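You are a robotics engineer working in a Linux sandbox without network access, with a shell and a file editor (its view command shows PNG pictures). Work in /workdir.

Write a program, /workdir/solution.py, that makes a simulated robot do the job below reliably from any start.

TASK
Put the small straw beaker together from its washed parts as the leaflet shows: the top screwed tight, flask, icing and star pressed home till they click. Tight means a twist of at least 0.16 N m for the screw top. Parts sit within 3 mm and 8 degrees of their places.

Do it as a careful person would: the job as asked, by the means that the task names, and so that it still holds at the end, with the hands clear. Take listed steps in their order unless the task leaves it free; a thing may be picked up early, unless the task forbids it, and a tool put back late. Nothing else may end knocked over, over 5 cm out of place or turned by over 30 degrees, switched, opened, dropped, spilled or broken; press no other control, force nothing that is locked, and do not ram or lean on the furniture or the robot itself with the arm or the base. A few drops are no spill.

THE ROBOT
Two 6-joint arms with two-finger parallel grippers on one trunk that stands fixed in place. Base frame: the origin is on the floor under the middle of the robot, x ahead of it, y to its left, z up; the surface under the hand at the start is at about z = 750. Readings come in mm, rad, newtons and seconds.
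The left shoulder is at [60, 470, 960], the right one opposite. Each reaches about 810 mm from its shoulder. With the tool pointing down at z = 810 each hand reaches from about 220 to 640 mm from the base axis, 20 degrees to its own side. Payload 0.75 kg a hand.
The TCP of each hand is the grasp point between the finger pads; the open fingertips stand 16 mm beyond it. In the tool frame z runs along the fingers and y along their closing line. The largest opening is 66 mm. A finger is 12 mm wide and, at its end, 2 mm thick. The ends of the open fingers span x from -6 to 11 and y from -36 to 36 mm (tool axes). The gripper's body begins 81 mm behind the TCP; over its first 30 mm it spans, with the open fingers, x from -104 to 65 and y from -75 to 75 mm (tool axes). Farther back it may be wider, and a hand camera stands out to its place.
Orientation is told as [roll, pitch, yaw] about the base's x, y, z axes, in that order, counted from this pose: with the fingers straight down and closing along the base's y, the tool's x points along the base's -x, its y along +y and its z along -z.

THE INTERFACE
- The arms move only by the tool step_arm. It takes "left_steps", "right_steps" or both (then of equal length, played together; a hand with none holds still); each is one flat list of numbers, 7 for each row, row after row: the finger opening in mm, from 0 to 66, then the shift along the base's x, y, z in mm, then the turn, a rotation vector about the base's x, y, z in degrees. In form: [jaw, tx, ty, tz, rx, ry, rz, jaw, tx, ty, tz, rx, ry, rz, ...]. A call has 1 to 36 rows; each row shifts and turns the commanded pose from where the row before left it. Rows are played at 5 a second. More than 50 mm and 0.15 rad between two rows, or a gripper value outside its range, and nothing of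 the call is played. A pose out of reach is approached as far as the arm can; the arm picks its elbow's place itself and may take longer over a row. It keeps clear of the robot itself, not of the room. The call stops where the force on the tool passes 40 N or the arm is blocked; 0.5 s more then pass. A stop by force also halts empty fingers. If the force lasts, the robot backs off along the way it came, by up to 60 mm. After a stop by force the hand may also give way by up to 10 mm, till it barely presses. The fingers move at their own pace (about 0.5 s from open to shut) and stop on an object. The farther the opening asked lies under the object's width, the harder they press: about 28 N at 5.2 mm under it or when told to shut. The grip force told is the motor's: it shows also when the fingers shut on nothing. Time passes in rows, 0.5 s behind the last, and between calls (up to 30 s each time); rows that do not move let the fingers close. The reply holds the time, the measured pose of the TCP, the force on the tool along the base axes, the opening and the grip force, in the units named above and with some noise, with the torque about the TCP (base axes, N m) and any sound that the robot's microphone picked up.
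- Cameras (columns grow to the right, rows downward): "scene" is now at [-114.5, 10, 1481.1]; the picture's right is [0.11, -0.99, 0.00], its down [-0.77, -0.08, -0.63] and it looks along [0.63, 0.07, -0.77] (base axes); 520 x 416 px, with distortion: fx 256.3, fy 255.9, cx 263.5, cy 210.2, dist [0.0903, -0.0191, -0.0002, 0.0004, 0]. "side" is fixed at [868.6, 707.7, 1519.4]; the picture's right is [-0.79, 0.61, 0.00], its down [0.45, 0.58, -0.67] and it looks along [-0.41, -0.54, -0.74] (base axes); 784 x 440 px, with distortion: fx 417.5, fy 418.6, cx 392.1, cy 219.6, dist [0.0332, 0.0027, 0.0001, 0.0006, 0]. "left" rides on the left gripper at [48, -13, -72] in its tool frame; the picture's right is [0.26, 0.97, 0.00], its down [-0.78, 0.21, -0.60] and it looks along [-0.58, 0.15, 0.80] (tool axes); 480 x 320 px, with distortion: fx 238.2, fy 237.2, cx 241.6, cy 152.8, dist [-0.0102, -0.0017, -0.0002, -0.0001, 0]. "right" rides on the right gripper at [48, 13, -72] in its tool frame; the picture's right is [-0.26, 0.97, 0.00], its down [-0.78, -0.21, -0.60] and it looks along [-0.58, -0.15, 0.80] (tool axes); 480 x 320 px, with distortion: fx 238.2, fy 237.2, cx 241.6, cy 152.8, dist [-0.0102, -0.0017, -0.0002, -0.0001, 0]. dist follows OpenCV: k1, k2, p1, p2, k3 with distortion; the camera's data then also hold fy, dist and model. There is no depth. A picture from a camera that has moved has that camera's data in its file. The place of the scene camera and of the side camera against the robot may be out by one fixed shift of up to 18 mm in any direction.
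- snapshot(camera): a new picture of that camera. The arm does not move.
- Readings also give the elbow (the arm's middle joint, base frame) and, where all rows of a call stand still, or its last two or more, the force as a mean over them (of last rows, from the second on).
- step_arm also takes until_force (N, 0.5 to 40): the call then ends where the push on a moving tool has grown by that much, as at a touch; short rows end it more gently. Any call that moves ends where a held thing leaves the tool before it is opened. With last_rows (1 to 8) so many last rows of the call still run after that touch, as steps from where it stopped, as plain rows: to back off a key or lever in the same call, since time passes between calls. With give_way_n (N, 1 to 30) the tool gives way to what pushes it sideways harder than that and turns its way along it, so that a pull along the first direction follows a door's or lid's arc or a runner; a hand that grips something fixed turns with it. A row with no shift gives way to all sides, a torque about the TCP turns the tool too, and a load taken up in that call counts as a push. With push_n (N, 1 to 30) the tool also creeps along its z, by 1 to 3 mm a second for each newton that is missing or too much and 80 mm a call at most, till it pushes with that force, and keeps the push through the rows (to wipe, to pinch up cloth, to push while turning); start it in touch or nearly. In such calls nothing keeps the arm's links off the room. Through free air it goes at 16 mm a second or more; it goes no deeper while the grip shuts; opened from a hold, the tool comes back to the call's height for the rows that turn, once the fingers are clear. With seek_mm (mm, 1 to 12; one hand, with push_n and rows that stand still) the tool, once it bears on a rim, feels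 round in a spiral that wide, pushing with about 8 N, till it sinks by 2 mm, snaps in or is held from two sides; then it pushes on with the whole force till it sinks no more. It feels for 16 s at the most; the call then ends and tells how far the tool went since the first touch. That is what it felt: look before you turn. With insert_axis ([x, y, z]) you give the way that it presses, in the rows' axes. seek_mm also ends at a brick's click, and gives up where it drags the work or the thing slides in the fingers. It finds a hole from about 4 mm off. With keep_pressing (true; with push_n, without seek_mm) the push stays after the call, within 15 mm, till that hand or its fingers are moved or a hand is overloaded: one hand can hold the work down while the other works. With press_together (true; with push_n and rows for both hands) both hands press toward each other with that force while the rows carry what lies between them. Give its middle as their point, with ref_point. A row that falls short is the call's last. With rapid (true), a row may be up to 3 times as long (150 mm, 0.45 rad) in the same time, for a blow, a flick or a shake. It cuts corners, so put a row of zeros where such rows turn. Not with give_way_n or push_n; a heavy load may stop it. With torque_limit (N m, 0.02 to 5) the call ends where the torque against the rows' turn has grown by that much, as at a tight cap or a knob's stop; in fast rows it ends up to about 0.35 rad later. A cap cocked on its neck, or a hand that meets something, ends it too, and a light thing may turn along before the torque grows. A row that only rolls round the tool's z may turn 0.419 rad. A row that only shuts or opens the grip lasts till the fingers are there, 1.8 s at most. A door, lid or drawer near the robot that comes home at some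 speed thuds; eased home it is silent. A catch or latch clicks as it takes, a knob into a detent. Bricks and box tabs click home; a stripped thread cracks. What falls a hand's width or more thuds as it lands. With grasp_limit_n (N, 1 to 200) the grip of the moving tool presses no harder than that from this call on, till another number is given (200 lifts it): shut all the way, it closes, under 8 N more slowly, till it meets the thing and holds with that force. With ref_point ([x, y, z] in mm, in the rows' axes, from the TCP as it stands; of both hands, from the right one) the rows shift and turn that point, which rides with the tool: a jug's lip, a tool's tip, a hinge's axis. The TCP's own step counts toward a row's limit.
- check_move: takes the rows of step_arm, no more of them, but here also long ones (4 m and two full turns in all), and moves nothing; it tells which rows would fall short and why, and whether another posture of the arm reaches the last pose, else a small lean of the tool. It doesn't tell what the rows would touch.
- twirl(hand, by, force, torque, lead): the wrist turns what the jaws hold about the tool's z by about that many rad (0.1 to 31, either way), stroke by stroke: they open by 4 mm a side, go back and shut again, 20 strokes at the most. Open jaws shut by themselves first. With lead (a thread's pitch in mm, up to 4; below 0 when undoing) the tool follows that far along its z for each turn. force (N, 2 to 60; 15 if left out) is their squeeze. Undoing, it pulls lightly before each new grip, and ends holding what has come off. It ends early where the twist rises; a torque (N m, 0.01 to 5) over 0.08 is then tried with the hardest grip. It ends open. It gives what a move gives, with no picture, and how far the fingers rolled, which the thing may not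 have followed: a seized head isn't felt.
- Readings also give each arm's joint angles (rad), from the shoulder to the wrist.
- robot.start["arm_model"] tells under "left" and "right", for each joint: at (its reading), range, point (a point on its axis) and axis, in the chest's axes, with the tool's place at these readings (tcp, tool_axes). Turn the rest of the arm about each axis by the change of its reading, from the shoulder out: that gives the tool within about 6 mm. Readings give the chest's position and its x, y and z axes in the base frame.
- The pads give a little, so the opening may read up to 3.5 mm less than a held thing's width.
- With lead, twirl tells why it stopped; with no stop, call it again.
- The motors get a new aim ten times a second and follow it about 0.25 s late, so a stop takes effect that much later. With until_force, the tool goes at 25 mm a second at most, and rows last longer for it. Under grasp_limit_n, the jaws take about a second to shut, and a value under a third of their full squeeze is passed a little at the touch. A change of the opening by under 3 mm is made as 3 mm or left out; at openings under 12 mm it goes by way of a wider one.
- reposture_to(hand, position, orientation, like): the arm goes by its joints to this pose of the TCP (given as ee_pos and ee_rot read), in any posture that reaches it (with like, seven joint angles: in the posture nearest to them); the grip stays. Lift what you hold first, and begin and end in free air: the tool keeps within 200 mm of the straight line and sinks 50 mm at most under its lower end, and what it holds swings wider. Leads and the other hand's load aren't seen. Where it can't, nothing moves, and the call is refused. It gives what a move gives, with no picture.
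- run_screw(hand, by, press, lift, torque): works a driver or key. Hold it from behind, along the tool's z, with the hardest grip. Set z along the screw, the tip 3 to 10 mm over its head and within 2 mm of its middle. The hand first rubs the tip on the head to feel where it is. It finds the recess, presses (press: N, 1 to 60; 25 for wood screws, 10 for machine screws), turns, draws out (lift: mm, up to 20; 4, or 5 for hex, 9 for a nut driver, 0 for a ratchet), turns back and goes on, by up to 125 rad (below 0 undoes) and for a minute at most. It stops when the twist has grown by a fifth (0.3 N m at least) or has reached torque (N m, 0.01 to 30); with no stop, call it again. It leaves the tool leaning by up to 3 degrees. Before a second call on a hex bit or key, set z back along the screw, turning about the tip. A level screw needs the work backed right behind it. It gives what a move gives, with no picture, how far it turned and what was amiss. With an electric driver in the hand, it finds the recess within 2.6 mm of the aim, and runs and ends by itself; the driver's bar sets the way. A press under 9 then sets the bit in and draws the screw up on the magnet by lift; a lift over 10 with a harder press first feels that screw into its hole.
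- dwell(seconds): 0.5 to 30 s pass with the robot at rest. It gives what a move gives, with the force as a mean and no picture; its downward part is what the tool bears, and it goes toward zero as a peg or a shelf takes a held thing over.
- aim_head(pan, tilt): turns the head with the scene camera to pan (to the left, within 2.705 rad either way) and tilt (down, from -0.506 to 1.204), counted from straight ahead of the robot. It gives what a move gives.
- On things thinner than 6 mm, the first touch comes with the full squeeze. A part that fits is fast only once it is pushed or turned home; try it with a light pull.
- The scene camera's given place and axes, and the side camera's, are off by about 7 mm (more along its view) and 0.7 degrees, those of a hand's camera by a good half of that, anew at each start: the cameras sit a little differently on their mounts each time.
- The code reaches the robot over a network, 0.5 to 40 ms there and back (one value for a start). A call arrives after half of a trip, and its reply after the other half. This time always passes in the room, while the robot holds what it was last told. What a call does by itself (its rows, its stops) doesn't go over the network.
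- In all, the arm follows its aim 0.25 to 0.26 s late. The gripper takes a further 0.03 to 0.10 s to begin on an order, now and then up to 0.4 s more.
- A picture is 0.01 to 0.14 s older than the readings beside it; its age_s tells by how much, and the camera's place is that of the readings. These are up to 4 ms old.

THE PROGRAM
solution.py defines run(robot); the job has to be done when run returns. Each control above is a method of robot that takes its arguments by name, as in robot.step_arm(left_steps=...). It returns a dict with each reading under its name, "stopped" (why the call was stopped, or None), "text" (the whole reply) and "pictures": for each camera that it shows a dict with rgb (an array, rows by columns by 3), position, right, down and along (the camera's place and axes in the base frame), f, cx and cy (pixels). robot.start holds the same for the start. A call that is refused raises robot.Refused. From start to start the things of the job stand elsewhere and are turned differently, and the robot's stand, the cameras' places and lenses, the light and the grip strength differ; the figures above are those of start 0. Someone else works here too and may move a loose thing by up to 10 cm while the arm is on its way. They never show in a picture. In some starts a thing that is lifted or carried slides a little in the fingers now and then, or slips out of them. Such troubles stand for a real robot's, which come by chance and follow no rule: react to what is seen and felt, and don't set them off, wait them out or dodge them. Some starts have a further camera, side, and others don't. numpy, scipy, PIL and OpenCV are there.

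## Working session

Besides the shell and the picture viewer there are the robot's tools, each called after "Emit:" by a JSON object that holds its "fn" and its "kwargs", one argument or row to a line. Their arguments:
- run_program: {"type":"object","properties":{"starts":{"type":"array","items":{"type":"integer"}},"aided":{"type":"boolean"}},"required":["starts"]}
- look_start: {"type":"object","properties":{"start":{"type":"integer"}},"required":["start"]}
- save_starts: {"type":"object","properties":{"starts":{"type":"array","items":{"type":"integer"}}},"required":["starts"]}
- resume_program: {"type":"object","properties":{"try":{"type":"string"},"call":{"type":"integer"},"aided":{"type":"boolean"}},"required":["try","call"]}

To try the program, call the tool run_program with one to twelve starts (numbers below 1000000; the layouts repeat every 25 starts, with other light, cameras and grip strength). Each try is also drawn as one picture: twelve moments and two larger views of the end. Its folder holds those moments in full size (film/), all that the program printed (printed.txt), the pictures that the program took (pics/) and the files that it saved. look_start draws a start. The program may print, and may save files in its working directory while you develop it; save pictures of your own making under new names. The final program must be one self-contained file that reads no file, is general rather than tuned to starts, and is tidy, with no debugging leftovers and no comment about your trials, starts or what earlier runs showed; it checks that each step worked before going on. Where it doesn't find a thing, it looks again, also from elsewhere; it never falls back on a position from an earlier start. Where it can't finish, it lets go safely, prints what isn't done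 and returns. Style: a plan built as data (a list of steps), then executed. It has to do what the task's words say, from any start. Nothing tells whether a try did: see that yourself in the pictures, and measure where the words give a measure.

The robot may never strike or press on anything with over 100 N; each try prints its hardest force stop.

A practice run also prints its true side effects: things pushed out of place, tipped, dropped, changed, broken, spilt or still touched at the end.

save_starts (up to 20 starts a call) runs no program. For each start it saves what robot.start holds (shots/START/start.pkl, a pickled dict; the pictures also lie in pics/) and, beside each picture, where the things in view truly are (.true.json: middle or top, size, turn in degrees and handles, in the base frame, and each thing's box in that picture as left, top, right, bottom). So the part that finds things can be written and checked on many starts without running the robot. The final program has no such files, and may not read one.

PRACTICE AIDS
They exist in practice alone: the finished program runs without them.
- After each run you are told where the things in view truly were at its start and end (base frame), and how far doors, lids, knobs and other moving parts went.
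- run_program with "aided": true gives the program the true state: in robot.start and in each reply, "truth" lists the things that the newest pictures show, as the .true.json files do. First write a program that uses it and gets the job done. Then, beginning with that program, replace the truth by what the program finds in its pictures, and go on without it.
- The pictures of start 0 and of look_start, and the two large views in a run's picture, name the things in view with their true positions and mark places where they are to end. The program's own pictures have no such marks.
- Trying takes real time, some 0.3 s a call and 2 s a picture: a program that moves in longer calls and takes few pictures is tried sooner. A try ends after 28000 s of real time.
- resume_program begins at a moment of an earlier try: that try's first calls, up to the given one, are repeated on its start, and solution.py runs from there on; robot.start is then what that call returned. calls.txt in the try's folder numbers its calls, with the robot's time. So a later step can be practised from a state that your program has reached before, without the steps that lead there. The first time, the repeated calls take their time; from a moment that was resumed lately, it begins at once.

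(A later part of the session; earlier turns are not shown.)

```bash
cd /workdir; cat src/e_motion.py
```

```text
# ---------------------------------------------------------------- moving the arms

JOINT_STIFFNESS = np.array([60, 350, 300, 15, 55, 15]) * 1000.0
JOINT_PLAY = np.array([7, 20, 12, 4, 2, 8]) / 1000.0
LEAST_SLACK = np.array([0.1, 0.05, 0.1, 0.1, 0.1, 0.1])
LINK_RADIUS = 45.0
PLATFORM_EDGE, PLATFORM_TOP = 186.0, 837.0
PARKED = {hand: joints_for(hand, frame((270, 440 * SIDE[hand], 1020), tool_rotation(-0.3 * SIDE[hand], 0.2))) for hand in HANDS}


class Setback(Exception):
    """Something did not go as planned; the step is taken again from a fresh look."""


class Slip(Setback):
    """What the fingers held has left them."""

    def __init__(self, message, arm):
        super().__init__(message)
        self.arm = arm


def strain(joints):
    """How awkward a posture is: next to a limit, stretched out, or with the wrist nearly straight."""
    if joints is None:
        return np.inf
    slack = np.minimum(joints - JOINT_LOW, JOINT_HIGH - joints)
    slack[1], slack[2], slack[4] = min(slack[1], joints[1] + 0.9), min(slack[2], joints[2] - 0.4), min(slack[4], joints[4] - 0.1)
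    if (slack < LEAST_SLACK).any():
        return np.inf
    return 0.03 * (slack ** -2.0).sum() + 0.15 * joints[3] ** 2 + 0.03 * joints[5] ** 2


def sag(joints):
    """How far the arm's weight bends its joints."""
    return np.array([0, 0.015, 0.01, 0, 0, 0])


def way_in(tool):
    """The direction in which a hand comes to its grasp: along its own axis, but steeper if that leans little."""
    return unit(tool[:3, 2] * [1, 1, 1.6])


def backed_off(tool, distance):
    return shifted(tool, -distance * way_in(tool))


def finger_distance(points, opening):
    """About how far points in the tool's frame are from the fingers."""
    x, y, z = points.T
    back, side = FINGER_TIP - z, np.abs(y) - opening / 2
    beyond = np.array([np.maximum(-back, back - 98),
                       np.maximum(-side, np.maximum(0.92 * (side - 1.8 - 0.44 * back), side - 28)),
                       np.maximum(np.maximum(0.94 * (-2.5 - 0.36 * back - x), 0.97 * (x - 9 - 0.24 * back)), np.abs(x) - 29)])
    return np.linalg.norm(np.maximum(beyond, 0), axis=0) + np.minimum(beyond.max(0), 0)


def box_distance(points):
    beyond = np.abs(points[:, None] - HAND_BOXES.mean(1)) - np.diff(HAND_BOXES, axis=1)[:, 0] / 2
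    return (np.linalg.norm(np.maximum(beyond, 0), axis=2) + np.minimum(beyond.max(2), 0)).min(1)


def link_distance(points, start, end):
    along = np.clip((points - start) @ (end - start) / ((end - start) @ (end - start)), 0, 1)
    return np.linalg.norm(points - start - along[:, None] * (end - start), axis=1) - LINK_RADIUS


def hand_corners(opening):
    tips = [(x, y * (opening / 2 + 1.8), FINGER_TIP) for x in (-2.5, 9) for y in (-1, 1)]
    knuckles = [(x, y * (opening / 2 + 28), -44) for x in (-29, 29) for y in (-1, 1)]
    return np.vstack([tips, knuckles, HAND_PIECES[0].mesh.vertices])


def headroom(points):
    """How high the lowest of the points is over the table or the robot's platform."""
    over_platform = np.maximum(points[:, 2] - PLATFORM_TOP, points[:, 0] - PLATFORM_EDGE)
    return min(points[:, 2].min() - TABLE, over_platform.min())


class Room:
    """Points of everything that an arm has to keep clear of."""
    CELL, FAR = 24.0, 40.0

    def __init__(self, clouds):
        self.points = np.vstack([*clouds, (0, 0, -1000)])
        cells, self.cell_of = np.unique(np.round(self.points / self.CELL), axis=0, return_inverse=True)
        self.cells, self.tree = cells * self.CELL, cKDTree(self.points)

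    def gap(self, arm, joints, opening, load=None):
        """The least distance of the hand, the forearm and a load in the tool's frame from the points."""
        tool, elbow, wrist = arm.links(joints)

        def distance(points):
            local = apply(inverse(tool), points)
            bulky = np.minimum(box_distance(local), link_distance(points, elbow, wrist))
            return np.minimum(finger_distance(local, opening), bulky - np.clip(0.65 * bulky, 0, 6))

        rough = distance(self.cells)
        near = self.points[(rough < min(rough.min() + self.CELL, self.FAR) + self.CELL)[self.cell_of.ravel()]]
        gap = min(distance(near).min(initial=self.FAR), headroom(apply(tool, hand_corners(opening))))
        if load is not None:
            carried = apply(tool, load)
            gap = min(gap, headroom(carried), self.tree.query(carried, distance_upper_bound=self.FAR)[0].min())
        return gap

    def hides(self, eye, point, spare):
        """Whether something stands between the eye and the last stretch before the point."""
        ray = point + np.arange(spare, np.linalg.norm(eye - point), 6)[:, None] * unit(eye - point)
        return self.tree.query(ray, distance_upper_bound=10)[0].min(initial=10) < 10 or headroom(ray) < 25


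class Arm:
    """One arm: its calibration, what it was last told, and what it holds."""

    def __init__(self, rig, hand):
        self.rig, self.hand = rig, hand
        self.calibration = Calibration(hand)
        self.aim, self.slack, self.jaw = self.joints, np.zeros(6), OPEN
        self.way, self.drag = np.zeros(3), 0.0
        self.held = self.hold = None
        self.steadying = False

    @property
    def posture(self):
        reading, hand = self.rig.reading, self.hand
        rotation = Rotation.from_euler("xyz", reading[f"{hand}_ee_rot"]).as_matrix() @ TOOL_DOWN
        return Posture(frame(reading[f"{hand}_ee_pos"], rotation), np.delete(reading[f"{hand}_joint angles"], 2),
                       reading[f"{hand}_width"])

    @property
    def joints(self):
        posture = self.posture
        exact = joints_for(self.hand, posture.pose)
        return exact if exact is not None and np.abs(exact - posture.joints).max() < 0.03 else posture.joints

    @property
    def pose(self):
        return self.calibration.tool(self.posture)

    @property
    def force(self):
        return np.array(self.rig.reading[f"{self.hand}_ft_force"])

    @property
    def held_pose(self):
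        return self.pose @ self.held.pose

    @property
    def load(self):
        return None if self.held is None else apply(self.held.pose, self.held.part.sparse)

    def links(self, joints):
        tool, elbow, wrist = forward(self.hand, joints + self.calibration.zeros())
        base = self.calibration.base()
        return base @ tool, apply(base, elbow), apply(base, wrist)

    def solve(self, pose):
        joints = joints_for(self.hand, inverse(self.calibration.base()) @ pose)
        return None if joints is None else joints - self.calibration.zeros()

    def cloud(self, joints=None):
        """Points of the hand, its load and the forearm, as the other arm has to respect them."""
        tool, elbow, wrist = self.links(self.joints if joints is None else joints)
        pieces = [HAND_PIECES[side].sparse + side * self.posture.width / 2 * Y for side in (-1, 0, 1)]
        pieces += [] if self.held is None else [self.load]
        girth = LINK_RADIUS * np.vstack([np.eye(3), -np.eye(3)])
        return np.vstack([apply(tool, np.vstack(pieces)), *(np.linspace(elbow, wrist, 12) + out for out in girth)])

    def follow(self, postures, pace=40.0, rest=0, **options):
        """Moves by the joints through the postures, at most pace mm a row."""
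        poses = [forward(self.hand, self.aim)[0]]
        for start, end in zip([self.aim, *postures], postures):
            probes = [forward(self.hand, joints)[0] for joints in np.linspace(start, end, 9)]
            need = max(max(np.linalg.norm(b[:3, 3] - a[:3, 3]) / pace,
                           np.linalg.norm(rotvec_of(b[:3, :3] @ a[:3, :3].T)) / 0.14) for a, b in zip(probes, probes[1:]))
            count = int(max(8 * need, np.abs(end - start).max() / 0.16)) + 1
            poses += [forward(self.hand, joints)[0] for joints in np.linspace(start, end, count + 1)[1:]]
            self.aim, self.slack = end, np.clip(self.slack + end - start, -JOINT_PLAY / 2, JOINT_PLAY / 2)
        poses += poses[-1:] * rest
        rows = [[self.jaw, *(b - a)[:3, 3], *rotvec_of(b[:3, :3] @ a[:3, :3].T) / DEG] for a, b in zip(poses, poses[1:])]
        for first in range(0, len(rows), 36):
            steps = {f"{self.hand}_steps": np.ravel(rows[first:first + 36]).tolist()}
            reply = self.rig.call("step_arm", **steps, **options)
            if reply["stopped"]:
                self.aim = self.joints
                message = f"the {self.hand} arm was stopped: {reply['stopped']}"
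                raise Slip(message, self) if "left the tool" in message else Setback(message)

    def settle(self):
        """Tells the arm outright the pose that it stands in, so that later rows count from a known one."""
        joints = self.joints
        pose = forward(self.hand, joints - sag(joints))[0]
        self.rig.call("reposture_to", hand=self.hand, position=pose[:3, 3].tolist(), like=np.insert(joints, 2, 0).tolist(),
                      orientation=Rotation.from_matrix(pose[:3, :3] @ TOOL_DOWN).as_euler("xyz").tolist())
        self.aim = joints - sag(joints)

    def set_jaw(self, opening, squeeze=200):
        self.jaw = float(opening)
        self.follow([], rest=3, grasp_limit_n=squeeze)

    def nudge(self, point, shift, twist=np.zeros(3), push=np.zeros(3)):
        """Shifts the aim, turns it about a point of the tool and adds a push there, taking up the joints' play."""
        aim = self.links(self.aim)[0]
        rotation = turn(twist) @ aim[:3, :3]
        joints = self.solve(frame(apply(aim, point) + shift - rotation @ point, rotation))
        if joints is None or np.abs(joints - self.aim).max() > 0.6:
            raise Setback(f"the {self.hand} arm is at the end of its reach")
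        levers = [apply(self.links(self.aim + 1e-4 * joint)[0], point) - apply(aim, point) for joint in np.eye(6)]
        change = joints - self.aim + 1e4 * np.dot(levers, push) / JOINT_STIFFNESS
        play = (np.sign(change) * JOINT_PLAY / 2 - self.slack) * np.minimum(np.abs(change) / 0.002, 1)
        self.follow([self.aim + change + play], pace=20)

    def miss(self, goal, point, way):
        """How far the point still has to go along the way, how far it is off that line, and the turn to make."""
        pose = self.pose
        miss = apply(goal, point) - apply(pose, point)
        twist = rotvec_of(goal[:3, :3] @ pose[:3, :3].T)
        return miss @ way, miss - (miss @ way) * way, twist * (np.linalg.norm(twist) > 0.7 * DEG)

    def glide(self, goal, way, point=np.zeros(3), within=1.5, pace=20.0, feel=7.0):
        """Steers a point of the tool along a line to the goal; gives the distance left if it met something.

        That is where the push has grown by feel over the drag of the joints, as last felt going this way.
        """
        if way @ self.way < 0.95:
            self.way, self.drag = way, -self.force @ way + 8
        stalled = False
        for _ in range(60):
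            ahead, aside, twist = self.miss(goal, point, way)
            off = np.linalg.norm(aside)
            note(f"   glide ahead {ahead:.1f} off {np.round(aside, 1)} twist {np.linalg.norm(twist) / DEG:.1f} push {-self.force @ way:.1f}")  #dbg
            if ahead < 0.7 and off < within:
                break
            step = np.clip(0.7 * (ahead - 1), 1.0, pace)
            if stalled:
                self.nudge(point, step * way)
            else:
                step *= ahead >= 0.7 and off < within + 0.25 * ahead
                self.nudge(point, 0.7 * aside + step * way, 0.5 * twist)
            left, push = self.miss(goal, point, way)[0], -self.force @ way
            stalled = step > 0 and left > 0.7 and ahead - left < 0.3 * step
            freely = ahead - left > max(0.7 * step, 0.8)
            if push > self.drag + feel * (1 + freely):
                self.nudge(point, -0.5 * step * way)
                note(f"   met at {left:.1f} push {push:.1f} free {self.drag:.1f}")  #dbg
                return max(left, 0.1)
            if freely:
                self.drag = min(push, self.drag + 1)
        return 0.0

    def press(self, goal, point, force):
        """Pushes a point of the tool straight down, ever harder, till a click, a slip past the goal or that force."""
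        start, added = self.force[2], 0
        while added < 2 * force and self.force[2] < min(start + force, 33) and not self.rig.clicks:
            ahead, aside, twist = self.miss(goal, point, -Z)
            if ahead < -5:
                break
            self.nudge(point, 0.5 * aside, 0.4 * twist, -3 * Z)
            added += 3
            note(f"   press {added} left {self.miss(goal, point, -Z)[0]:.1f} off {np.round(aside, 1)} force {self.force}")  #dbg
        self.nudge(point, np.zeros(3), push=np.clip(self.force[2] - start, 0, added) * Z)

    def back_away(self):
        """Draws the fingers out the way that they would come in."""
        tool = self.pose
        self.glide(backed_off(tool, 22), -way_in(tool), np.array([FINGER_MIDDLE, 0, FINGER_TIP]), within=4, pace=8, feel=20)
        joints = self.solve(backed_off(tool, 60))
        self.follow([self.raised(self.aim, 30) if strain(joints) == np.inf else joints - sag(joints)], pace=15, rest=1)

    def raised(self, joints, height):
        """A posture with the tool higher, and nearer to the shoulder if need be."""
        pose = self.links(joints)[0]
        inward = unit((SHOULDER[self.hand] - pose[:3, 3]) * [1, 1, 0])
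        for pull in (0, 0.3, 0.7):
            higher = self.solve(shifted(pose, height * (Z + pull * inward)))
            if strain(higher) < np.inf and np.abs(higher - joints).max() < 1.2:
                return higher
        return joints - height / 500 * np.eye(6)[1]

    def route(self, goal, room):
        """Postures that lead to the goal clear of the room, and well above the table between the ends."""
        ends, load, opening = [self.joints, goal], self.load, self.posture.width
        extent = hand_corners(opening) if load is None else np.vstack([hand_corners(opening), load])
        tools = [self.links(joints)[0] for joints in ends]
        gaps = np.array([room.gap(self, joints, opening, load) for joints in ends])
        heights = np.array([headroom(apply(tool, extent)) for tool in tools])

        def clear(start, end):
            count = int(np.abs(end - start) @ [30, 30, 25, 10, 12, 6]) + 2
            for share in np.random.default_rng(0).permutation(np.linspace(0, 1, count)):
                joints = start + share * (end - start)
                tool = self.links(joints)[0]
                away = np.array([(tool - near)[:3, 3] for near in tools])
                floor = min(100, *(heights - 6 + 0.5 * np.linalg.norm(away[:, :2], axis=1)))
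                margin = min(22, *(gaps - 3 + 0.12 * np.linalg.norm(away, axis=1)))
                if headroom(apply(tool, extent)) < floor or room.gap(self, joints, opening, load) < margin:
                    return False
            return True

        if clear(*ends):
            return [goal]
        random, trees = np.random.default_rng(0), [[[end]] for end in ends]
        for attempt in range(500):
            mine, theirs, scale = trees[attempt % 2], trees[1 - attempt % 2], min(attempt / 40, 1)
            path = mine[int(len(mine) * random.random() ** 2)]
            stop = self.raised(path[-1], random.uniform(40 - 40 * scale, 110))
            stop = stop + scale * (random.uniform(0, 0.5) * (PARKED[self.hand] - stop) * (random.random(6) < 0.6)
                                   + random.normal(size=6) * [0.08, 0.06, 0.1, 0.1, 0.1, 0.2])
            if strain(stop) < np.inf and clear(path[-1], stop):
                mine.append([*path, stop])
                for rest in sorted(theirs, key=lambda rest: np.abs(rest[-1] - stop).sum())[:2]:
                    if clear(stop, rest[-1]):
                        return shortened([*path, stop, *rest[::-1]][::1 - attempt % 2 * 2], clear)
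        return None


def shortened(path, clear):
    """The stops after the path's start, without those that can be passed by."""
    if len(path) == 1:
        return []
    farthest = next(k for k in range(len(path) - 1, 0, -1) if k == 1 or clear(path[0], path[k]))
    return [path[farthest], *shortened(path[farthest:], clear)]


class Rig:
    """The robot, its latest readings and what it has heard."""

    def __init__(self, robot):
        self.robot, self.reading, self.clicks = robot, robot.start, 0
        self.arms = {hand: Arm(self, hand) for hand in HANDS}
        for hand, arm in self.arms.items():
            view = self.view(hand, robot.start)
            arm.calibration.told_mount = inverse(arm.posture.pose) @ view.told
            calibrate_mount(view)

    def call(self, control, **arguments):
        try:
            self.reading = getattr(self.robot, control)(**arguments)
        except self.robot.Refused as refusal:
            for arm in self.arms.values():
                arm.aim = arm.joints
            raise Setback(f"{control} was refused: {refusal}") from refusal
        self.listen(self.reading)
        log_reply(self.reading, self, arguments)  #dbg
        return self.reading

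    def listen(self, reply):
        self.clicks += any(line.startswith("heard") and ("click" in line or "snap" in line) for line in reply["text"].splitlines())

    def view(self, hand, reply=None):
        reply = reply or self.robot.snapshot(camera=hand)
        self.listen(reply)
        log_view(self, hand, reply)  #dbg
        return View(hand, reply["pictures"][hand], {name: arm.posture for name, arm in self.arms.items()},
                    {name: arm.calibration for name, arm in self.arms.items()})
```

```bash
cd /workdir; cat src/b_parts.py; cat src/f_grasp.py
```

```text
# ---------------------------------------------------------------- the things of the job


@dataclass
class Grip:
    """Where the fingers meet a part: at a height, aside along its x and across along its y, with their tips depth beyond.

    They close across its axis, from any of the spins round it and leans from it (in degrees), unless canted about its y.
    closing moves the point along the closing line, to take a wall; corner moves it across the fingertip.
    """
    height: float
    width: float
    depth: float
    squeeze: float
    spins: tuple = tuple(range(0, 360, 10))
    aside: float = 0.0
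    across: float = 0.0
    closing: float = 0.0
    leans: tuple = tuple(range(-170, 181, 10))
    corner: float = 0.0
    cant: float = 0.0
    cost: float = 0.0

    @property
    def pad(self):
        return np.array([FINGER_MIDDLE + self.corner, 0, FINGER_TIP - self.depth])


@dataclass
class Part:
    """A thing's shape about its own axis, z, and how it looks, lies and may be held.

    grips are good for fitting it, shifting ones only for moving it about on the table, ends for swinging it
    round its axis, and the crown for pressing it down.
    """
    name: str
    mesh: Mesh
    colour: complex = None
    stands_out: callable = None
    rests: tuple = (0,)
    grips: tuple = ()
    shifting: tuple = ()
    ends: tuple = ()
    crown: Grip = None
    symmetry: float = 0.0
    clear: bool = False
    soft: bool = False
    rim: tuple = None
    trusted: callable = lambda points: np.ones(len(points), bool)

    def __post_init__(self):
        self.cloud = self.mesh.cloud(max(2.0, self.mesh.radius / 30))
        self.sparse = self.mesh.cloud(max(5.0, self.mesh.radius / 9))


def chroma(rgb):
    """Hue and saturation as one complex number."""
    red, green, blue = np.moveaxis(np.asarray(rgb, np.float32), -1, 0)
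    light = (red + green + blue) / 3 + 15
    return (red - (green + blue) / 2) / light + 0.866j * (green - blue) / light


def brightness(rgb):
    return np.log(rgb.sum(-1) + 30)


def darkness(rgb):
    return -brightness(rgb)


def blueness(rgb):
    return 2.5 * (np.log(rgb[..., 2] + 15) - np.log(rgb[..., 0] + 15))


def finger_mesh(side):
    sections = [(17.8, -1.6, 8.4, 0, 1.5), (-32, -19.1, 18.2, 4.6, 23.3), (-44, -29, 29, 5, 28), (-58, -29, 29, 5, 28)]
    return Mesh(skin([[(back, side * inner, z), (front, side * inner, z), (front, side * outer, z),
                       (back, side * outer, z)] for z, back, front, inner, outer in sections]))


def collar_mesh():
    handle = np.array([(30, 1), (49.5, -0.3), (56.2, -6.5), (61.8, -26), (61.4, -32.2), (54.8, -46.8), (50.5, -56)])
    return Mesh(ring(21.5, 28, 0, 4.8), tube(handle, 4.2), tube(handle * [-1, 1], 4.2))


def icing_mesh():
    angles = np.arange(40) * np.pi / 20
    profile = [(4, 0, 0), (24.4, 0, 0.6), (26.2, 1.9, 0.6), (26.2, 9, 0.6), (21.7, 14.8, 0.4), (10, 17, 0), (4, 17.5, 0)]
    return Mesh(skin([np.c_[(r + wave * np.cos(8 * angles))[:, None] * np.c_[np.cos(angles), np.sin(angles)],
                            np.full(40, z)] for r, z, wave in profile], closed=True))


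def star_mesh():
    angles, radii = np.arange(10) * np.pi / 5, np.tile([20, 12.1], 5)
    faces = [np.c_[radii * np.sin(angles), np.full(10, y), 37.5 + radii * np.cos(angles)] for y in (-5.3, 5.3)]
    return Mesh(skin(faces), ring(4.2, 7.5, 0, 26.6))


def board_mesh():
    return Mesh(box((-130, -75, 0), (130, 75, 8)), ring(4.5, 8, 7, 55, (95, 45)),
                box((-101, -64, 7), (-89, -16, 22)), lathe([(15, 21), (15, 26.5)], False, (-95, -40)),
                box((-41, -46, 7), (36, -34, 22)), lathe([(8, 21), (8, 26.5)], False, (-25, -40)),
                lathe([(23, 7), (23, 76), (20, 76), (20, 82)], False, (-35, 35)),
                lathe([(3, 7), (3, 28)], False, (95, -40), 12))


def leaflet_mesh():
    return Mesh(skin([[(x, 0, 0), (x, 147, 265), (x, 149, 264), (x, 2, 0)] for x in (-210, 210)]))


def crown(height, opening, spins=Grip.spins):
    """Fingertips that far apart, just over a face at that height that they can press on."""
    return Grip(height + 3, opening, 0, 0, spins, leans=(0, 10, 20, 30))


FINE = tuple(range(-175, 181, 5))
ALONG, ACROSS, NEARLY_ACROSS = (90, 270), (0, 180), (0, 15, 30, 150, 165, 180, 195, 210, 330, 345)
PARTS = {part.name: part for part in [
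    Part("boot", Mesh(lathe([(28, 0), (32, 0), (36, 35.3), (28, 35.3)])), stands_out=brightness,
         grips=[Grip(28, 8, 6, 10, closing=31.5)], soft=True, rim=(32, 35.3)),
    Part("flask", Mesh(lathe([(25.8, 0), (25.8, 107.5), (20.3, 108.6), (20.3, 133), (17.5, 133), (17.5, 113)], False)),
         stands_out=blueness, rests=(90, 0), grips=[Grip(75, 52, 12, 40), Grip(92, 52, 12, 40, cost=1)],
         shifting=[Grip(height, 52, 12, 40, cost=1) for height in (20, 50)], crown=crown(133, 36.5), clear=True),
    Part("band", Mesh(ring(27, 30, 0, 31.6)), chroma((170, 150, 25)), rests=(0, 90),
         grips=[Grip(29, 3, 3, 20, closing=28.5)], crown=crown(31.6, 55)),
    Part("collar", collar_mesh(), chroma((215, 115, 160)), rests=(0, 68, 180), symmetry=np.pi,
         grips=[Grip(2.4, 56, 5, 15, NEARLY_ACROSS), Grip(2.4, 56, 5, 20, (45, 60, 120, 135, 225, 240, 300, 315), cost=1)],
         shifting=[Grip(height, 8.4, depth, 25, spins, side * aside, cost=5 - depth / 2) for side in (-1, 1) for depth in (6, 3)
                   for height, aside, spins in ((-29, 61.6, range(0, 360, 20)), (0.2, 42, ACROSS))],
         ends=[Grip(height, 8.4, 10, 6, spins, side * aside, cost=cost) for side in (-1, 1)
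               for height, aside, spins, cost in ((-6.5, 56.2, ACROSS, 0), (-29, 61.6, ACROSS, 0), (-29, 61.6, NEARLY_ACROSS, 2))],
         crown=crown(4.8, 47, NEARLY_ACROSS)),
    Part("sieve", Mesh(lathe([(14.6, 0), (16.1, 2.8), (16.1, 95.8), (20.4, 95.8), (20.4, 97.6), (16.3, 97.6),
                              (16.3, 101), (14.4, 101), (14.4, 80)], False)),
         chroma((190, 45, 40)), rests=(0, 87, 180), grips=[Grip(96.7, 41, 3, 12)], crown=crown(97.6, 35)),
    Part("seal", Mesh(ring(16.9, 20.4, 0, 4.8)), chroma((45, 100, 185)),
         grips=[Grip(8.2, 3.5, 0, 200, spins, closing=19.3, leans=(30,), corner=4.1, cost=cost)
                for spins, cost in (((-8, 0, 8, 172, 180, 188), 0), (Grip.spins, 6))]),
    Part("top", Mesh(lathe([(22, 0), (27.1, 0), (27.1, 27.4), (8.8, 27.4), (8.8, 39), (4, 39), (4, 24), (22, 24)])),
         chroma((135, 75, 42)), rests=(0, 90, 155), grips=[Grip(17, 54, 8, 20)]),
    Part("straw", Mesh(lathe([(3.5, 0), (3.5, 106.5), (7.3, 106.5), (7.3, 109.7), (3.5, 109.7), (3.5, 139)],
                             False, sides=20)),
         chroma((180, 100, 22)), rests=(88,), grips=[Grip(126, 7, 5, 8), Grip(126, 7, 2, 8, cost=1), Grip(126, 7, 0, 8, cost=3)], crown=crown(109.7, 10),
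         soft=True),
    Part("loop", Mesh(ring(10, 15, 0, 4.2), ring(11, 15, 0, 4.2, (48, 0)), box((12, -5, 0.01), (35.5, 5, 4.19))),
         chroma((135, 90, 190)), symmetry=2 * np.pi, crown=crown(4.2, 23, ACROSS), soft=True,
         grips=[Grip(2.1, 30, 4, 10, ACROSS, aside=48), Grip(2.6, 30, 1.4, 10, ACROSS, aside=48, cost=2)],
         ends=[Grip(2.1, 30, 8, 5, NEARLY_ACROSS, aside=48)]),
    Part("icing", icing_mesh(), chroma((110, 190, 175)), rests=(0, 180), symmetry=np.pi / 4,
         grips=[Grip(5.5, 52, 3.5, 40)], crown=crown(17.2, 16)),
    Part("star", star_mesh(), chroma((215, 115, 160)), rests=(93,), symmetry=np.pi,
         grips=[Grip(42, 40, depth, 40, ALONG, cost=(3 - depth) / 2) for depth in (3, 1.5, 0)], crown=crown(55.6, 19, ALONG),
         shifting=[Grip(height, width, depth, 20, ALONG, leans=FINE, cant=cant, cost=2.5 - depth / 2 + dearer)
                   for height, width, cants, dearer in ((38, 40, range(-40, 41, 10), 0), (38, 40, (-57, -50, 50, 57), 1),
                                                        (11, 15, [0], 0), (29, 58, range(70, 111, 10), 1))
                   for cant in cants for depth in (2.5, 0)]),
    Part("board", board_mesh(), stands_out=brightness, symmetry=2 * np.pi, shifting=[Grip(62, 46, 12, 40, aside=-35, across=35)]),
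    Part("leaflet", leaflet_mesh(), stands_out=brightness, symmetry=2 * np.pi),
]}
BOARD_HALF, BOARD_THICKNESS = np.array([130, 75]), 8
ON_BOARD = {"seal": frame((-95, -40, 22)), "loop": frame((-25, -40, 22)), "straw": frame((95, 45, 8))}

FINGER_TIP, FINGER_MIDDLE = 17.8, 3.4
HAND_BOXES = np.array([[(-37, -75, -125), (37, 75, -81)], [(30, -35, -115), (65, 35, -78)],
                       [(-105, -35, -190), (0, 35, -86)], [(-35, -40, -235), (35, 40, -111)]], float)
HAND_PIECES = {side: Part("finger", finger_mesh(side), stands_out=darkness, trusted=lambda points: points[:, 2] > -20)
               for side in (-1, 1)}
HAND_PIECES[0] = Part("gripper", Mesh(*(box(*corners) for corners in HAND_BOXES)))


# ---------------------------------------------------------------- choosing grasps and viewpoints


@dataclass
class Hold:
    """A way to hold a part: its pose in the tool's frame."""
    grip: Grip
    pose: np.ndarray
    lean: float = 0.0
    spin: float = 0.0


@dataclass
class Move:
    """A grasp, and the pose that the part is to be set down in; stopovers are given if that is not yet its place."""
    cost: float
    part: Part
    arm: Arm
    hold: Hold
    opening: float
    place: np.ndarray
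    stopovers: list = None


def holds_of(grips):
    for grip in grips:
        for lean, spin in itertools.product(grip.leans, grip.spins):
            rotation = turn(grip.cant * DEG * Y) @ tool_rotation(spin * DEG, lean * DEG)
            contact = [grip.aside, grip.across, grip.height] + grip.closing * rotation[:, 1]
            tool = frame(contact - rotation @ grip.pad, rotation)
            yield Hold(grip, inverse(tool), lean, spin)


def best_opening(arm, joints, width, room, extras=(8, 14, 24)):
    """The opening round a part of that width that leaves the most room, and that room."""
    openings = sorted({min(OPEN, width + extra) for extra in extras}, reverse=True)
    gaps = [room.gap(arm, joints, opening) for opening in openings]
    best = int(np.argmax(np.round(gaps)))
    return openings[best], gaps[best]


def best_place(arm, part, hold, places, rise, room, margin=0.8):
    """The cost and the pose of the place that suits the hold best, coming down from rise above it."""
    options, across = [], heading(hold.pose[1, :2])
    for cost, place in places:
        lying = not part.symmetry and abs(place[2, 2]) < 0.99
        for spin in (-across, np.pi - across) if lying else (0,):
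            tool = place @ frame(rotation=turn(spin * Z)) @ inverse(hold.pose)
            low, high = arm.solve(tool), arm.solve(shifted(tool, (rise + 15) * Z))
            if max(strain(low), strain(high)) < np.inf and np.abs(high - low).max() < 1.0:
                options.append((cost + max(strain(low), strain(high)), tool @ hold.pose, low, high))
    load = apply(hold.pose, part.sparse)
    for cost, place, low, high in sorted(options, key=lambda option: option[0]):
        opening = hold.grip.width + (0 if hold.grip.closing else 4)
        if (min(room.gap(arm, joints, opening) for joints in (low, (low + high) / 2)) > margin
                and room.gap(arm, high, opening, load) > 6):
            return cost, place
    return np.inf, None


def placer(part, places, rise, others):
    """best_place for a given arm and hold, worked out once; holds that differ by a round part's spin count as one."""
    room, known = Room(others), {}

    def placing(arm, hold):
        key = (arm.hand, id(hold.grip), hold.lean, hold.spin * bool(part.symmetry))
        if key not in known:
            known[key] = best_place(arm, part, hold, places, rise, room)
        return known[key]

    return placing


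def best_grasp(arms, body, grips, others, placing=lambda arm, hold: (0, None), upright=1):
    """The best way to take hold of the body, counting in what placing it will cost; None if there is none.

    upright is how much it matters that the fingers lie along the part's axis.
    """
    options = []
    for hold in holds_of(grips):
        tool = body.pose @ inverse(hold.pose)
        if tool[2, 2] < 0.05 and abs(tool[2, 1]) < 0.55:
            for arm in arms:
                joints = arm.solve(tool)
                leaning = upright * ((hold.lean / 40) ** 2 + (hold.lean < 0) * 0.5) + (1 - upright) * 3 * (1 + tool[2, 2])
                options.append((hold.grip.cost + leaning + strain(joints) + 12 * tool[2, 1] ** 2, arm, hold, tool, joints))
    own = apply(body.pose, body.part.cloud)
    room, whole = Room(others), Room([*others, own])
    best = Move(np.inf, body.part, None, None, 0, None)
    for cost, arm, hold, tool, joints in sorted(options, key=lambda option: option[0]):
        if cost >= best.cost:
            break
        if strain(arm.solve(backed_off(tool, 60))) == np.inf or whole.gap(arm, joints, hold.grip.width + 6) < 0.3:
            continue
        further, place = placing(arm, hold)
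        if cost + further >= best.cost:
            continue
        opening, gap = best_opening(arm, joints, hold.grip.width, whole)
        above = [arm.solve(backed_off(tool, distance)) for distance in (12, 30, 60)]
        gap = min(gap, room.gap(arm, joints, hold.grip.width) + 1, *(whole.gap(arm, each, opening) for each in above))
        if gap >= 0.5 and cost + further + 4 / gap < best.cost:
            best = Move(cost + further + 4 / gap, body.part, arm, hold, opening, place)
    return best if best.arm else None


def vantages(arm, point, room, elevation, distances):
    """For each heading the best posture from which the arm's camera sees the point: (cost, heading, joints)."""
    camera, found = arm.calibration.mount()[:3, 3], []
    for yaw in np.arange(-180, 180, 15) * DEG:
        options = []
        for ray, slope, distance in itertools.product((18, 28, 38), (-8, 0, 10, 20), distances):
            rotation = tool_rotation(yaw, (90 - elevation - slope - ray) * DEG)
            eye = point - distance * rotation @ [-np.sin(ray * DEG), 0, np.cos(ray * DEG)]
            joints = arm.solve(frame(eye - rotation @ (camera * [1, 0, 1]), rotation))
            options.append((strain(joints) + distance / 50 + (slope / 14) ** 2 + (ray == 18), joints, eye))
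        for cost, joints, eye in sorted(options, key=lambda option: option[0]):
            if cost < np.inf and room.gap(arm, joints, OPEN) > 24 and not room.hides(eye, point, 48):
                found.append((cost, yaw, joints))
                break
    return found


def two_vantages(arm, point, room, elevation, distances):
    """Two postures that see the point from different sides, the nearer one first; none if it is hidden."""
    pairs = [(a[0] + b[0] + 3 / (np.sin(a[1] - b[1]) ** 2 + 0.01), a[2], b[2])
             for a, b in itertools.combinations_with_replacement(vantages(arm, point, room, elevation, distances), 2)]
    return sorted(min(pairs, key=lambda pair: pair[0], default=[])[1:], key=lambda joints: np.abs(joints - arm.joints).sum())
```

```bash
cd /workdir; cat dev/k.sh; cat dev/hooks.py; cat dev/run_dev.py; ls runs/054_start228 | head -50; grep -n "twirled\|misfit top\|screw " runs/054_*/printed.txt | cut -c1-330
```

```text
#!/bin/bash
# usage: k.sh run-pattern [from] [to]   key lines
d=$(ls -d /workdir/runs/${1:-0}* | tail -1); echo $d; grep -E "^[0-9]+ (pick|SETBACK|misfit|screw|square|twirled|== [a-z]+ |Trace| [a-z]+ attempt| shut| pinched|  >> (heard|stopped))" $d/notes.txt | awk -v t=${2:-0} -v u=${3:-99999} '$1>=t && $1<=u' | sed 's/np.float64//g; s/array//g; s/  */ /g; s/ direct True//; s/ tool z.*//; s/ force [0-9.]* at.*//; s/ at ((.*//; s/ w [0-9.]* ((.*//; s/stopped in row.*hand): //; s/; the commanded.*//; s/ cpu [0-9]*//' | sed -E 's/([0-9]\.[0-9][0-9])[0-9]+/\1/g; s/^[0-9]+ (shut|pinched|misfit|>>|[a-z]+ attempt|twirled|square)/\1/' | cut -c1-110 | awk '{ if ($2=="==" || $2=="SETBACK") printf "\n%s", $0; else printf " | %s", $0 } END {print ""}'


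# ---------------------------------------------------------------- development hooks
import pickle, time, os, traceback
NAMES=dict(boot='boot',band='band',collar='collar',sieve='sieve',seal='seal',straw='straw',loop='loop',flask='flask',top='screw top',icing='icing',star='star',board='board',leaflet='leaflet')
DBG=dict(t=0,views=[],truth={},n=0,notes=None,calls=0,cpu=time.process_time(),t0=time.time())
def note(text):
    if DBG['notes'] is None: DBG['notes']=open('notes.txt','w')
    DBG['notes'].write(f"{DBG['t']:.0f} {text}\n"); DBG['notes'].flush()
def take_truth(reply):
    for t in reply.get('truth') or []:
        for n in NAMES:
            if NAMES[n] in t['name']: DBG['truth'][n]=t
def log_reply(reply,rig=None,args={}):
    for h,a in rig.arms.items():
        if h+'_steps' in args:
            with open('joints.pkl','ab') as f: pickle.dump((h,reply['t'],a.aim,a.posture.pose,a.joints,a.force,reply[h+'_wrist_torque'],len(args[h+'_steps'])//7),f)
    DBG['t']=reply['t']; DBG['calls']+=1; take_truth(reply)
    for line in reply['text'].split('\n'):
        if not line.startswith(('t:','left_','right_','left joints al','right joints al','chest','head ','stops so')) and line.strip(): note('  >> '+line[:300])
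def log_view(rig,hand,reply):
    take_truth(reply); DBG['calls']+=reply is not rig.robot.start
    P=dict(reply['pictures'][hand]); P['rgb']=cv2.imencode('.png',P['rgb'])[1]
    with open('views.pkl','ab') as f: pickle.dump((hand,P,{k:v for k,v in rig.reading.items() if k not in('pictures','truth')},dict(DBG['truth'])),f)
    DBG['n']+=1
def home_of(n,t):
    c=np.array(t['centre']); yaw=t['yaw']*DEG; R=turn(yaw*Z)
    if n=='leaflet': return frame([*(c-96.5*R[:,1])[:2],750],R)
    if n=='board': return frame([c[0],c[1],750],R)
    if n=='flask' and t['tilt']>45: R=R@turn(np.pi/2*Y)
    else: R=R@turn(t['tilt']*DEG*X)
    return frame(c-R@PARTS[n].mesh.centre,R)
def overlay(view,matches,s=2):
    im=cv2.resize((255*np.clip(view.rgb/255,0,1)**.75).astype(np.uint8)[:,:,::-1],None,fx=s,fy=s,interpolation=cv2.INTER_CUBIC)
    for m in matches:
        if m.view is not view or not len(m.points): continue
        px=view.project(apply(view.sees(m.body),m.points)); r=m.misses()
        for p,w,e,o in zip(px,m.weights,r,m.outer):
            c=((0,255,0) if o else (255,255,0)) if abs(e)<1 and w>.25 else (0,0,255)
            cv2.circle(im,tuple(((p+.5)*s*8-4).astype(int)),7,c,-1,cv2.LINE_AA,3)
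    return im
def describe(job,b):
    P=job.rig.arms[b.hand].pose@b.pose if b.hand else b.pose; t=DBG['truth'].get(b.part.name)
    return f"{b.part.name} at {P[:3,3].round(1)} tilt {angle_between(P[:3,2],Z)/DEG:.1f} d {b.x[:3].round(1)} {(b.x[3:6]/DEG).round(1)} sq {b.x[6]:.2f}"+(f" true-est {(t['centre']-apply(P,b.part.mesh.centre)).round(1)} tilt {t['tilt']}" if t else '')
def sketch(job,views,matches,bodies):
    for k,v in enumerate(views): cv2.imwrite(f"m{DBG['n']:03d}_{k}_{bodies[0].part.name}.jpg",overlay(v,matches))
    for b in [b for b in bodies if b.part.name not in list(job.built)[1:-1]]: note(f"  m{DBG['n']:03d} {support(matches,b):.2f} {describe(job,b)}")
    if len(bodies)>2: note('  parts '+' '.join(f"{b.part.name} {support(matches,b):.2f} {b.x[:3].round(1)}" for b in bodies if b.part.name in list(job.built)[1:]))
def dbg_offset(step):
    if step.part=='seal' and DBG.get('seal_off'):
        DBG['seal_off']=False; a=np.random.uniform(0,6.3); note(f'OFFSET seal {a:.1f}'); return turn(a*Z)@X*2.5+2.5*Z
    return np.zeros(3)
def dbg_yaw(step):
    return DBG.get('yaws',{}).get(step.part,0)*DEG if isinstance(step,Step) else 0
def peek(job,hand,tag):
    v=job.rig.view(hand); cv2.imwrite(f"m{DBG['n']:03d}_{tag}.jpg",overlay(v,[]))
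    note('  truth '+'; '.join(f"{n} {t['centre']} {t['tilt']}° {t['foot_top_z']}" for n,t in DBG['truth'].items() if n in list(job.built)[-1:]+[a.held.part.name for a in job.arms if a.held]))
def save_state(job,name):
    S=dict(calls=DBG['calls'],clicks=job.rig.clicks,tight=job.tight,last_seen=job.last_seen,built=dict(job.built),things={n:b.pose for n,b in job.things.items()},arms=[(a.calibration.x.copy(),a.calibration.told_mount,a.aim,a.jaw) for a in job.arms],truth=dict(DBG['truth']),held=[a.held and (a.held.part.name,a.held.pose,a.held.x[6],[*a.held.part.grips,*a.held.part.shifting].index(a.hold.grip)) for a in job.arms],reading={k:v for k,v in job.rig.reading.items() if k not in('pictures','truth')})
    pickle.dump(S,open(f'state_{name}.pkl','wb')); note(f"== {name} call {DBG['calls']} cpu {time.process_time()-DBG['cpu']:.0f} real {time.time()-DBG['t0']:.0f}")
def load_job(robot,path):
    S=pickle.load(open(path,'rb')); job=Job.__new__(Job); rig=job.rig=Rig.__new__(Rig); rig.robot,rig.reading,rig.clicks=robot,robot.start,S.get('clicks',0); job.rounds=itertools.count(); job.board_drawn=False; job.tight,job.presses,job.setback,job.last_seen=S.get('tight',False),0,None,S.get('last_seen',{})
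    if 'left_ee_pos' not in rig.reading: rig.reading=robot.dwell(seconds=.5)
    rig.arms={h:Arm(rig,h) for h in HANDS}; job.arms=list(rig.arms.values())
    for a,(x,m,aim,jaw) in zip(job.arms,S['arms']): a.calibration.x[:]=x; a.calibration.told_mount=m; a.aim=aim; a.jaw=jaw; a.slack=np.zeros(6)
    DBG['calls']=S.get('calls',0); job.built={}
    for st in PLAN[:len(S['built'])]: job.built[st.part]=job.built.get(st.onto,0)+st.seat
    pass; job.things={n:Body(PARTS[n],P) for n,P in S['things'].items()}; DBG['truth']=S['truth']
    for a,h in zip(job.arms,S.get('held',())):
        if h: a.held=Body(PARTS[h[0]],h[1],HELD,a.hand,h[2]); a.hold=Hold([*PARTS[h[0]].grips,*PARTS[h[0]].shifting][h[3]],h[1])
    return job

def run(robot):
    try:
        if RESUME: job=load_job(robot,RESUME)
        else: job=Job(robot)
        for step in PLAN[len(job.built):STOP]:
            save_state(job,step.part if isinstance(step,Step) else 'align_'+step.part)
            if not job.achieve(step): break
        save_state(job,'end')
        if STOP is None: job.withdraw()
        print('built',len(job.built),'t',DBG['t'])
    except Exception:
        note(traceback.format_exc()); save_state(job,'fail'); print(traceback.format_exc()[-400:])
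calls.txt
film
film.png
joints.pkl
m015_0_boot.jpg
m016_0_boot.jpg
m017_0_boot.jpg
m018_0_boot.jpg
m019_0_flask.jpg
m020_0_flask.jpg
m023_0_flask.jpg
m023_1_flask.jpg
m023_2_flask.jpg
m025_0_flask.jpg
m025_1_flask.jpg
m027_0_boot.jpg
m027_0_flask.jpg
m027_1_boot.jpg
m027_1_flask.jpg
m028_0_band.jpg
m029_0_band.jpg
m030_0_band.jpg
m031_0_band.jpg
m034_0_band.jpg
m034_1_band.jpg
m034_2_band.jpg
m036_0_band.jpg
m036_1_band.jpg
m037_0_straw.jpg
m038_0_straw.jpg
m039_0_straw.jpg
m040_0_collar.jpg
m041_0_collar.jpg
m042_0_collar.jpg
m043_0_collar.jpg
m044_0_collar.jpg
m045_0_collar.jpg
m048_0_collar.jpg
m048_1_collar.jpg
m048_2_collar.jpg
m050_0_collar.jpg
m050_1_collar.jpg
m051_0_sieve.jpg
m052_0_sieve.jpg
m055_0_sieve.jpg
m055_1_sieve.jpg
m055_2_sieve.jpg
m057_0_sieve.jpg
m057_1_sieve.jpg
m058_0_seal.jpg
```

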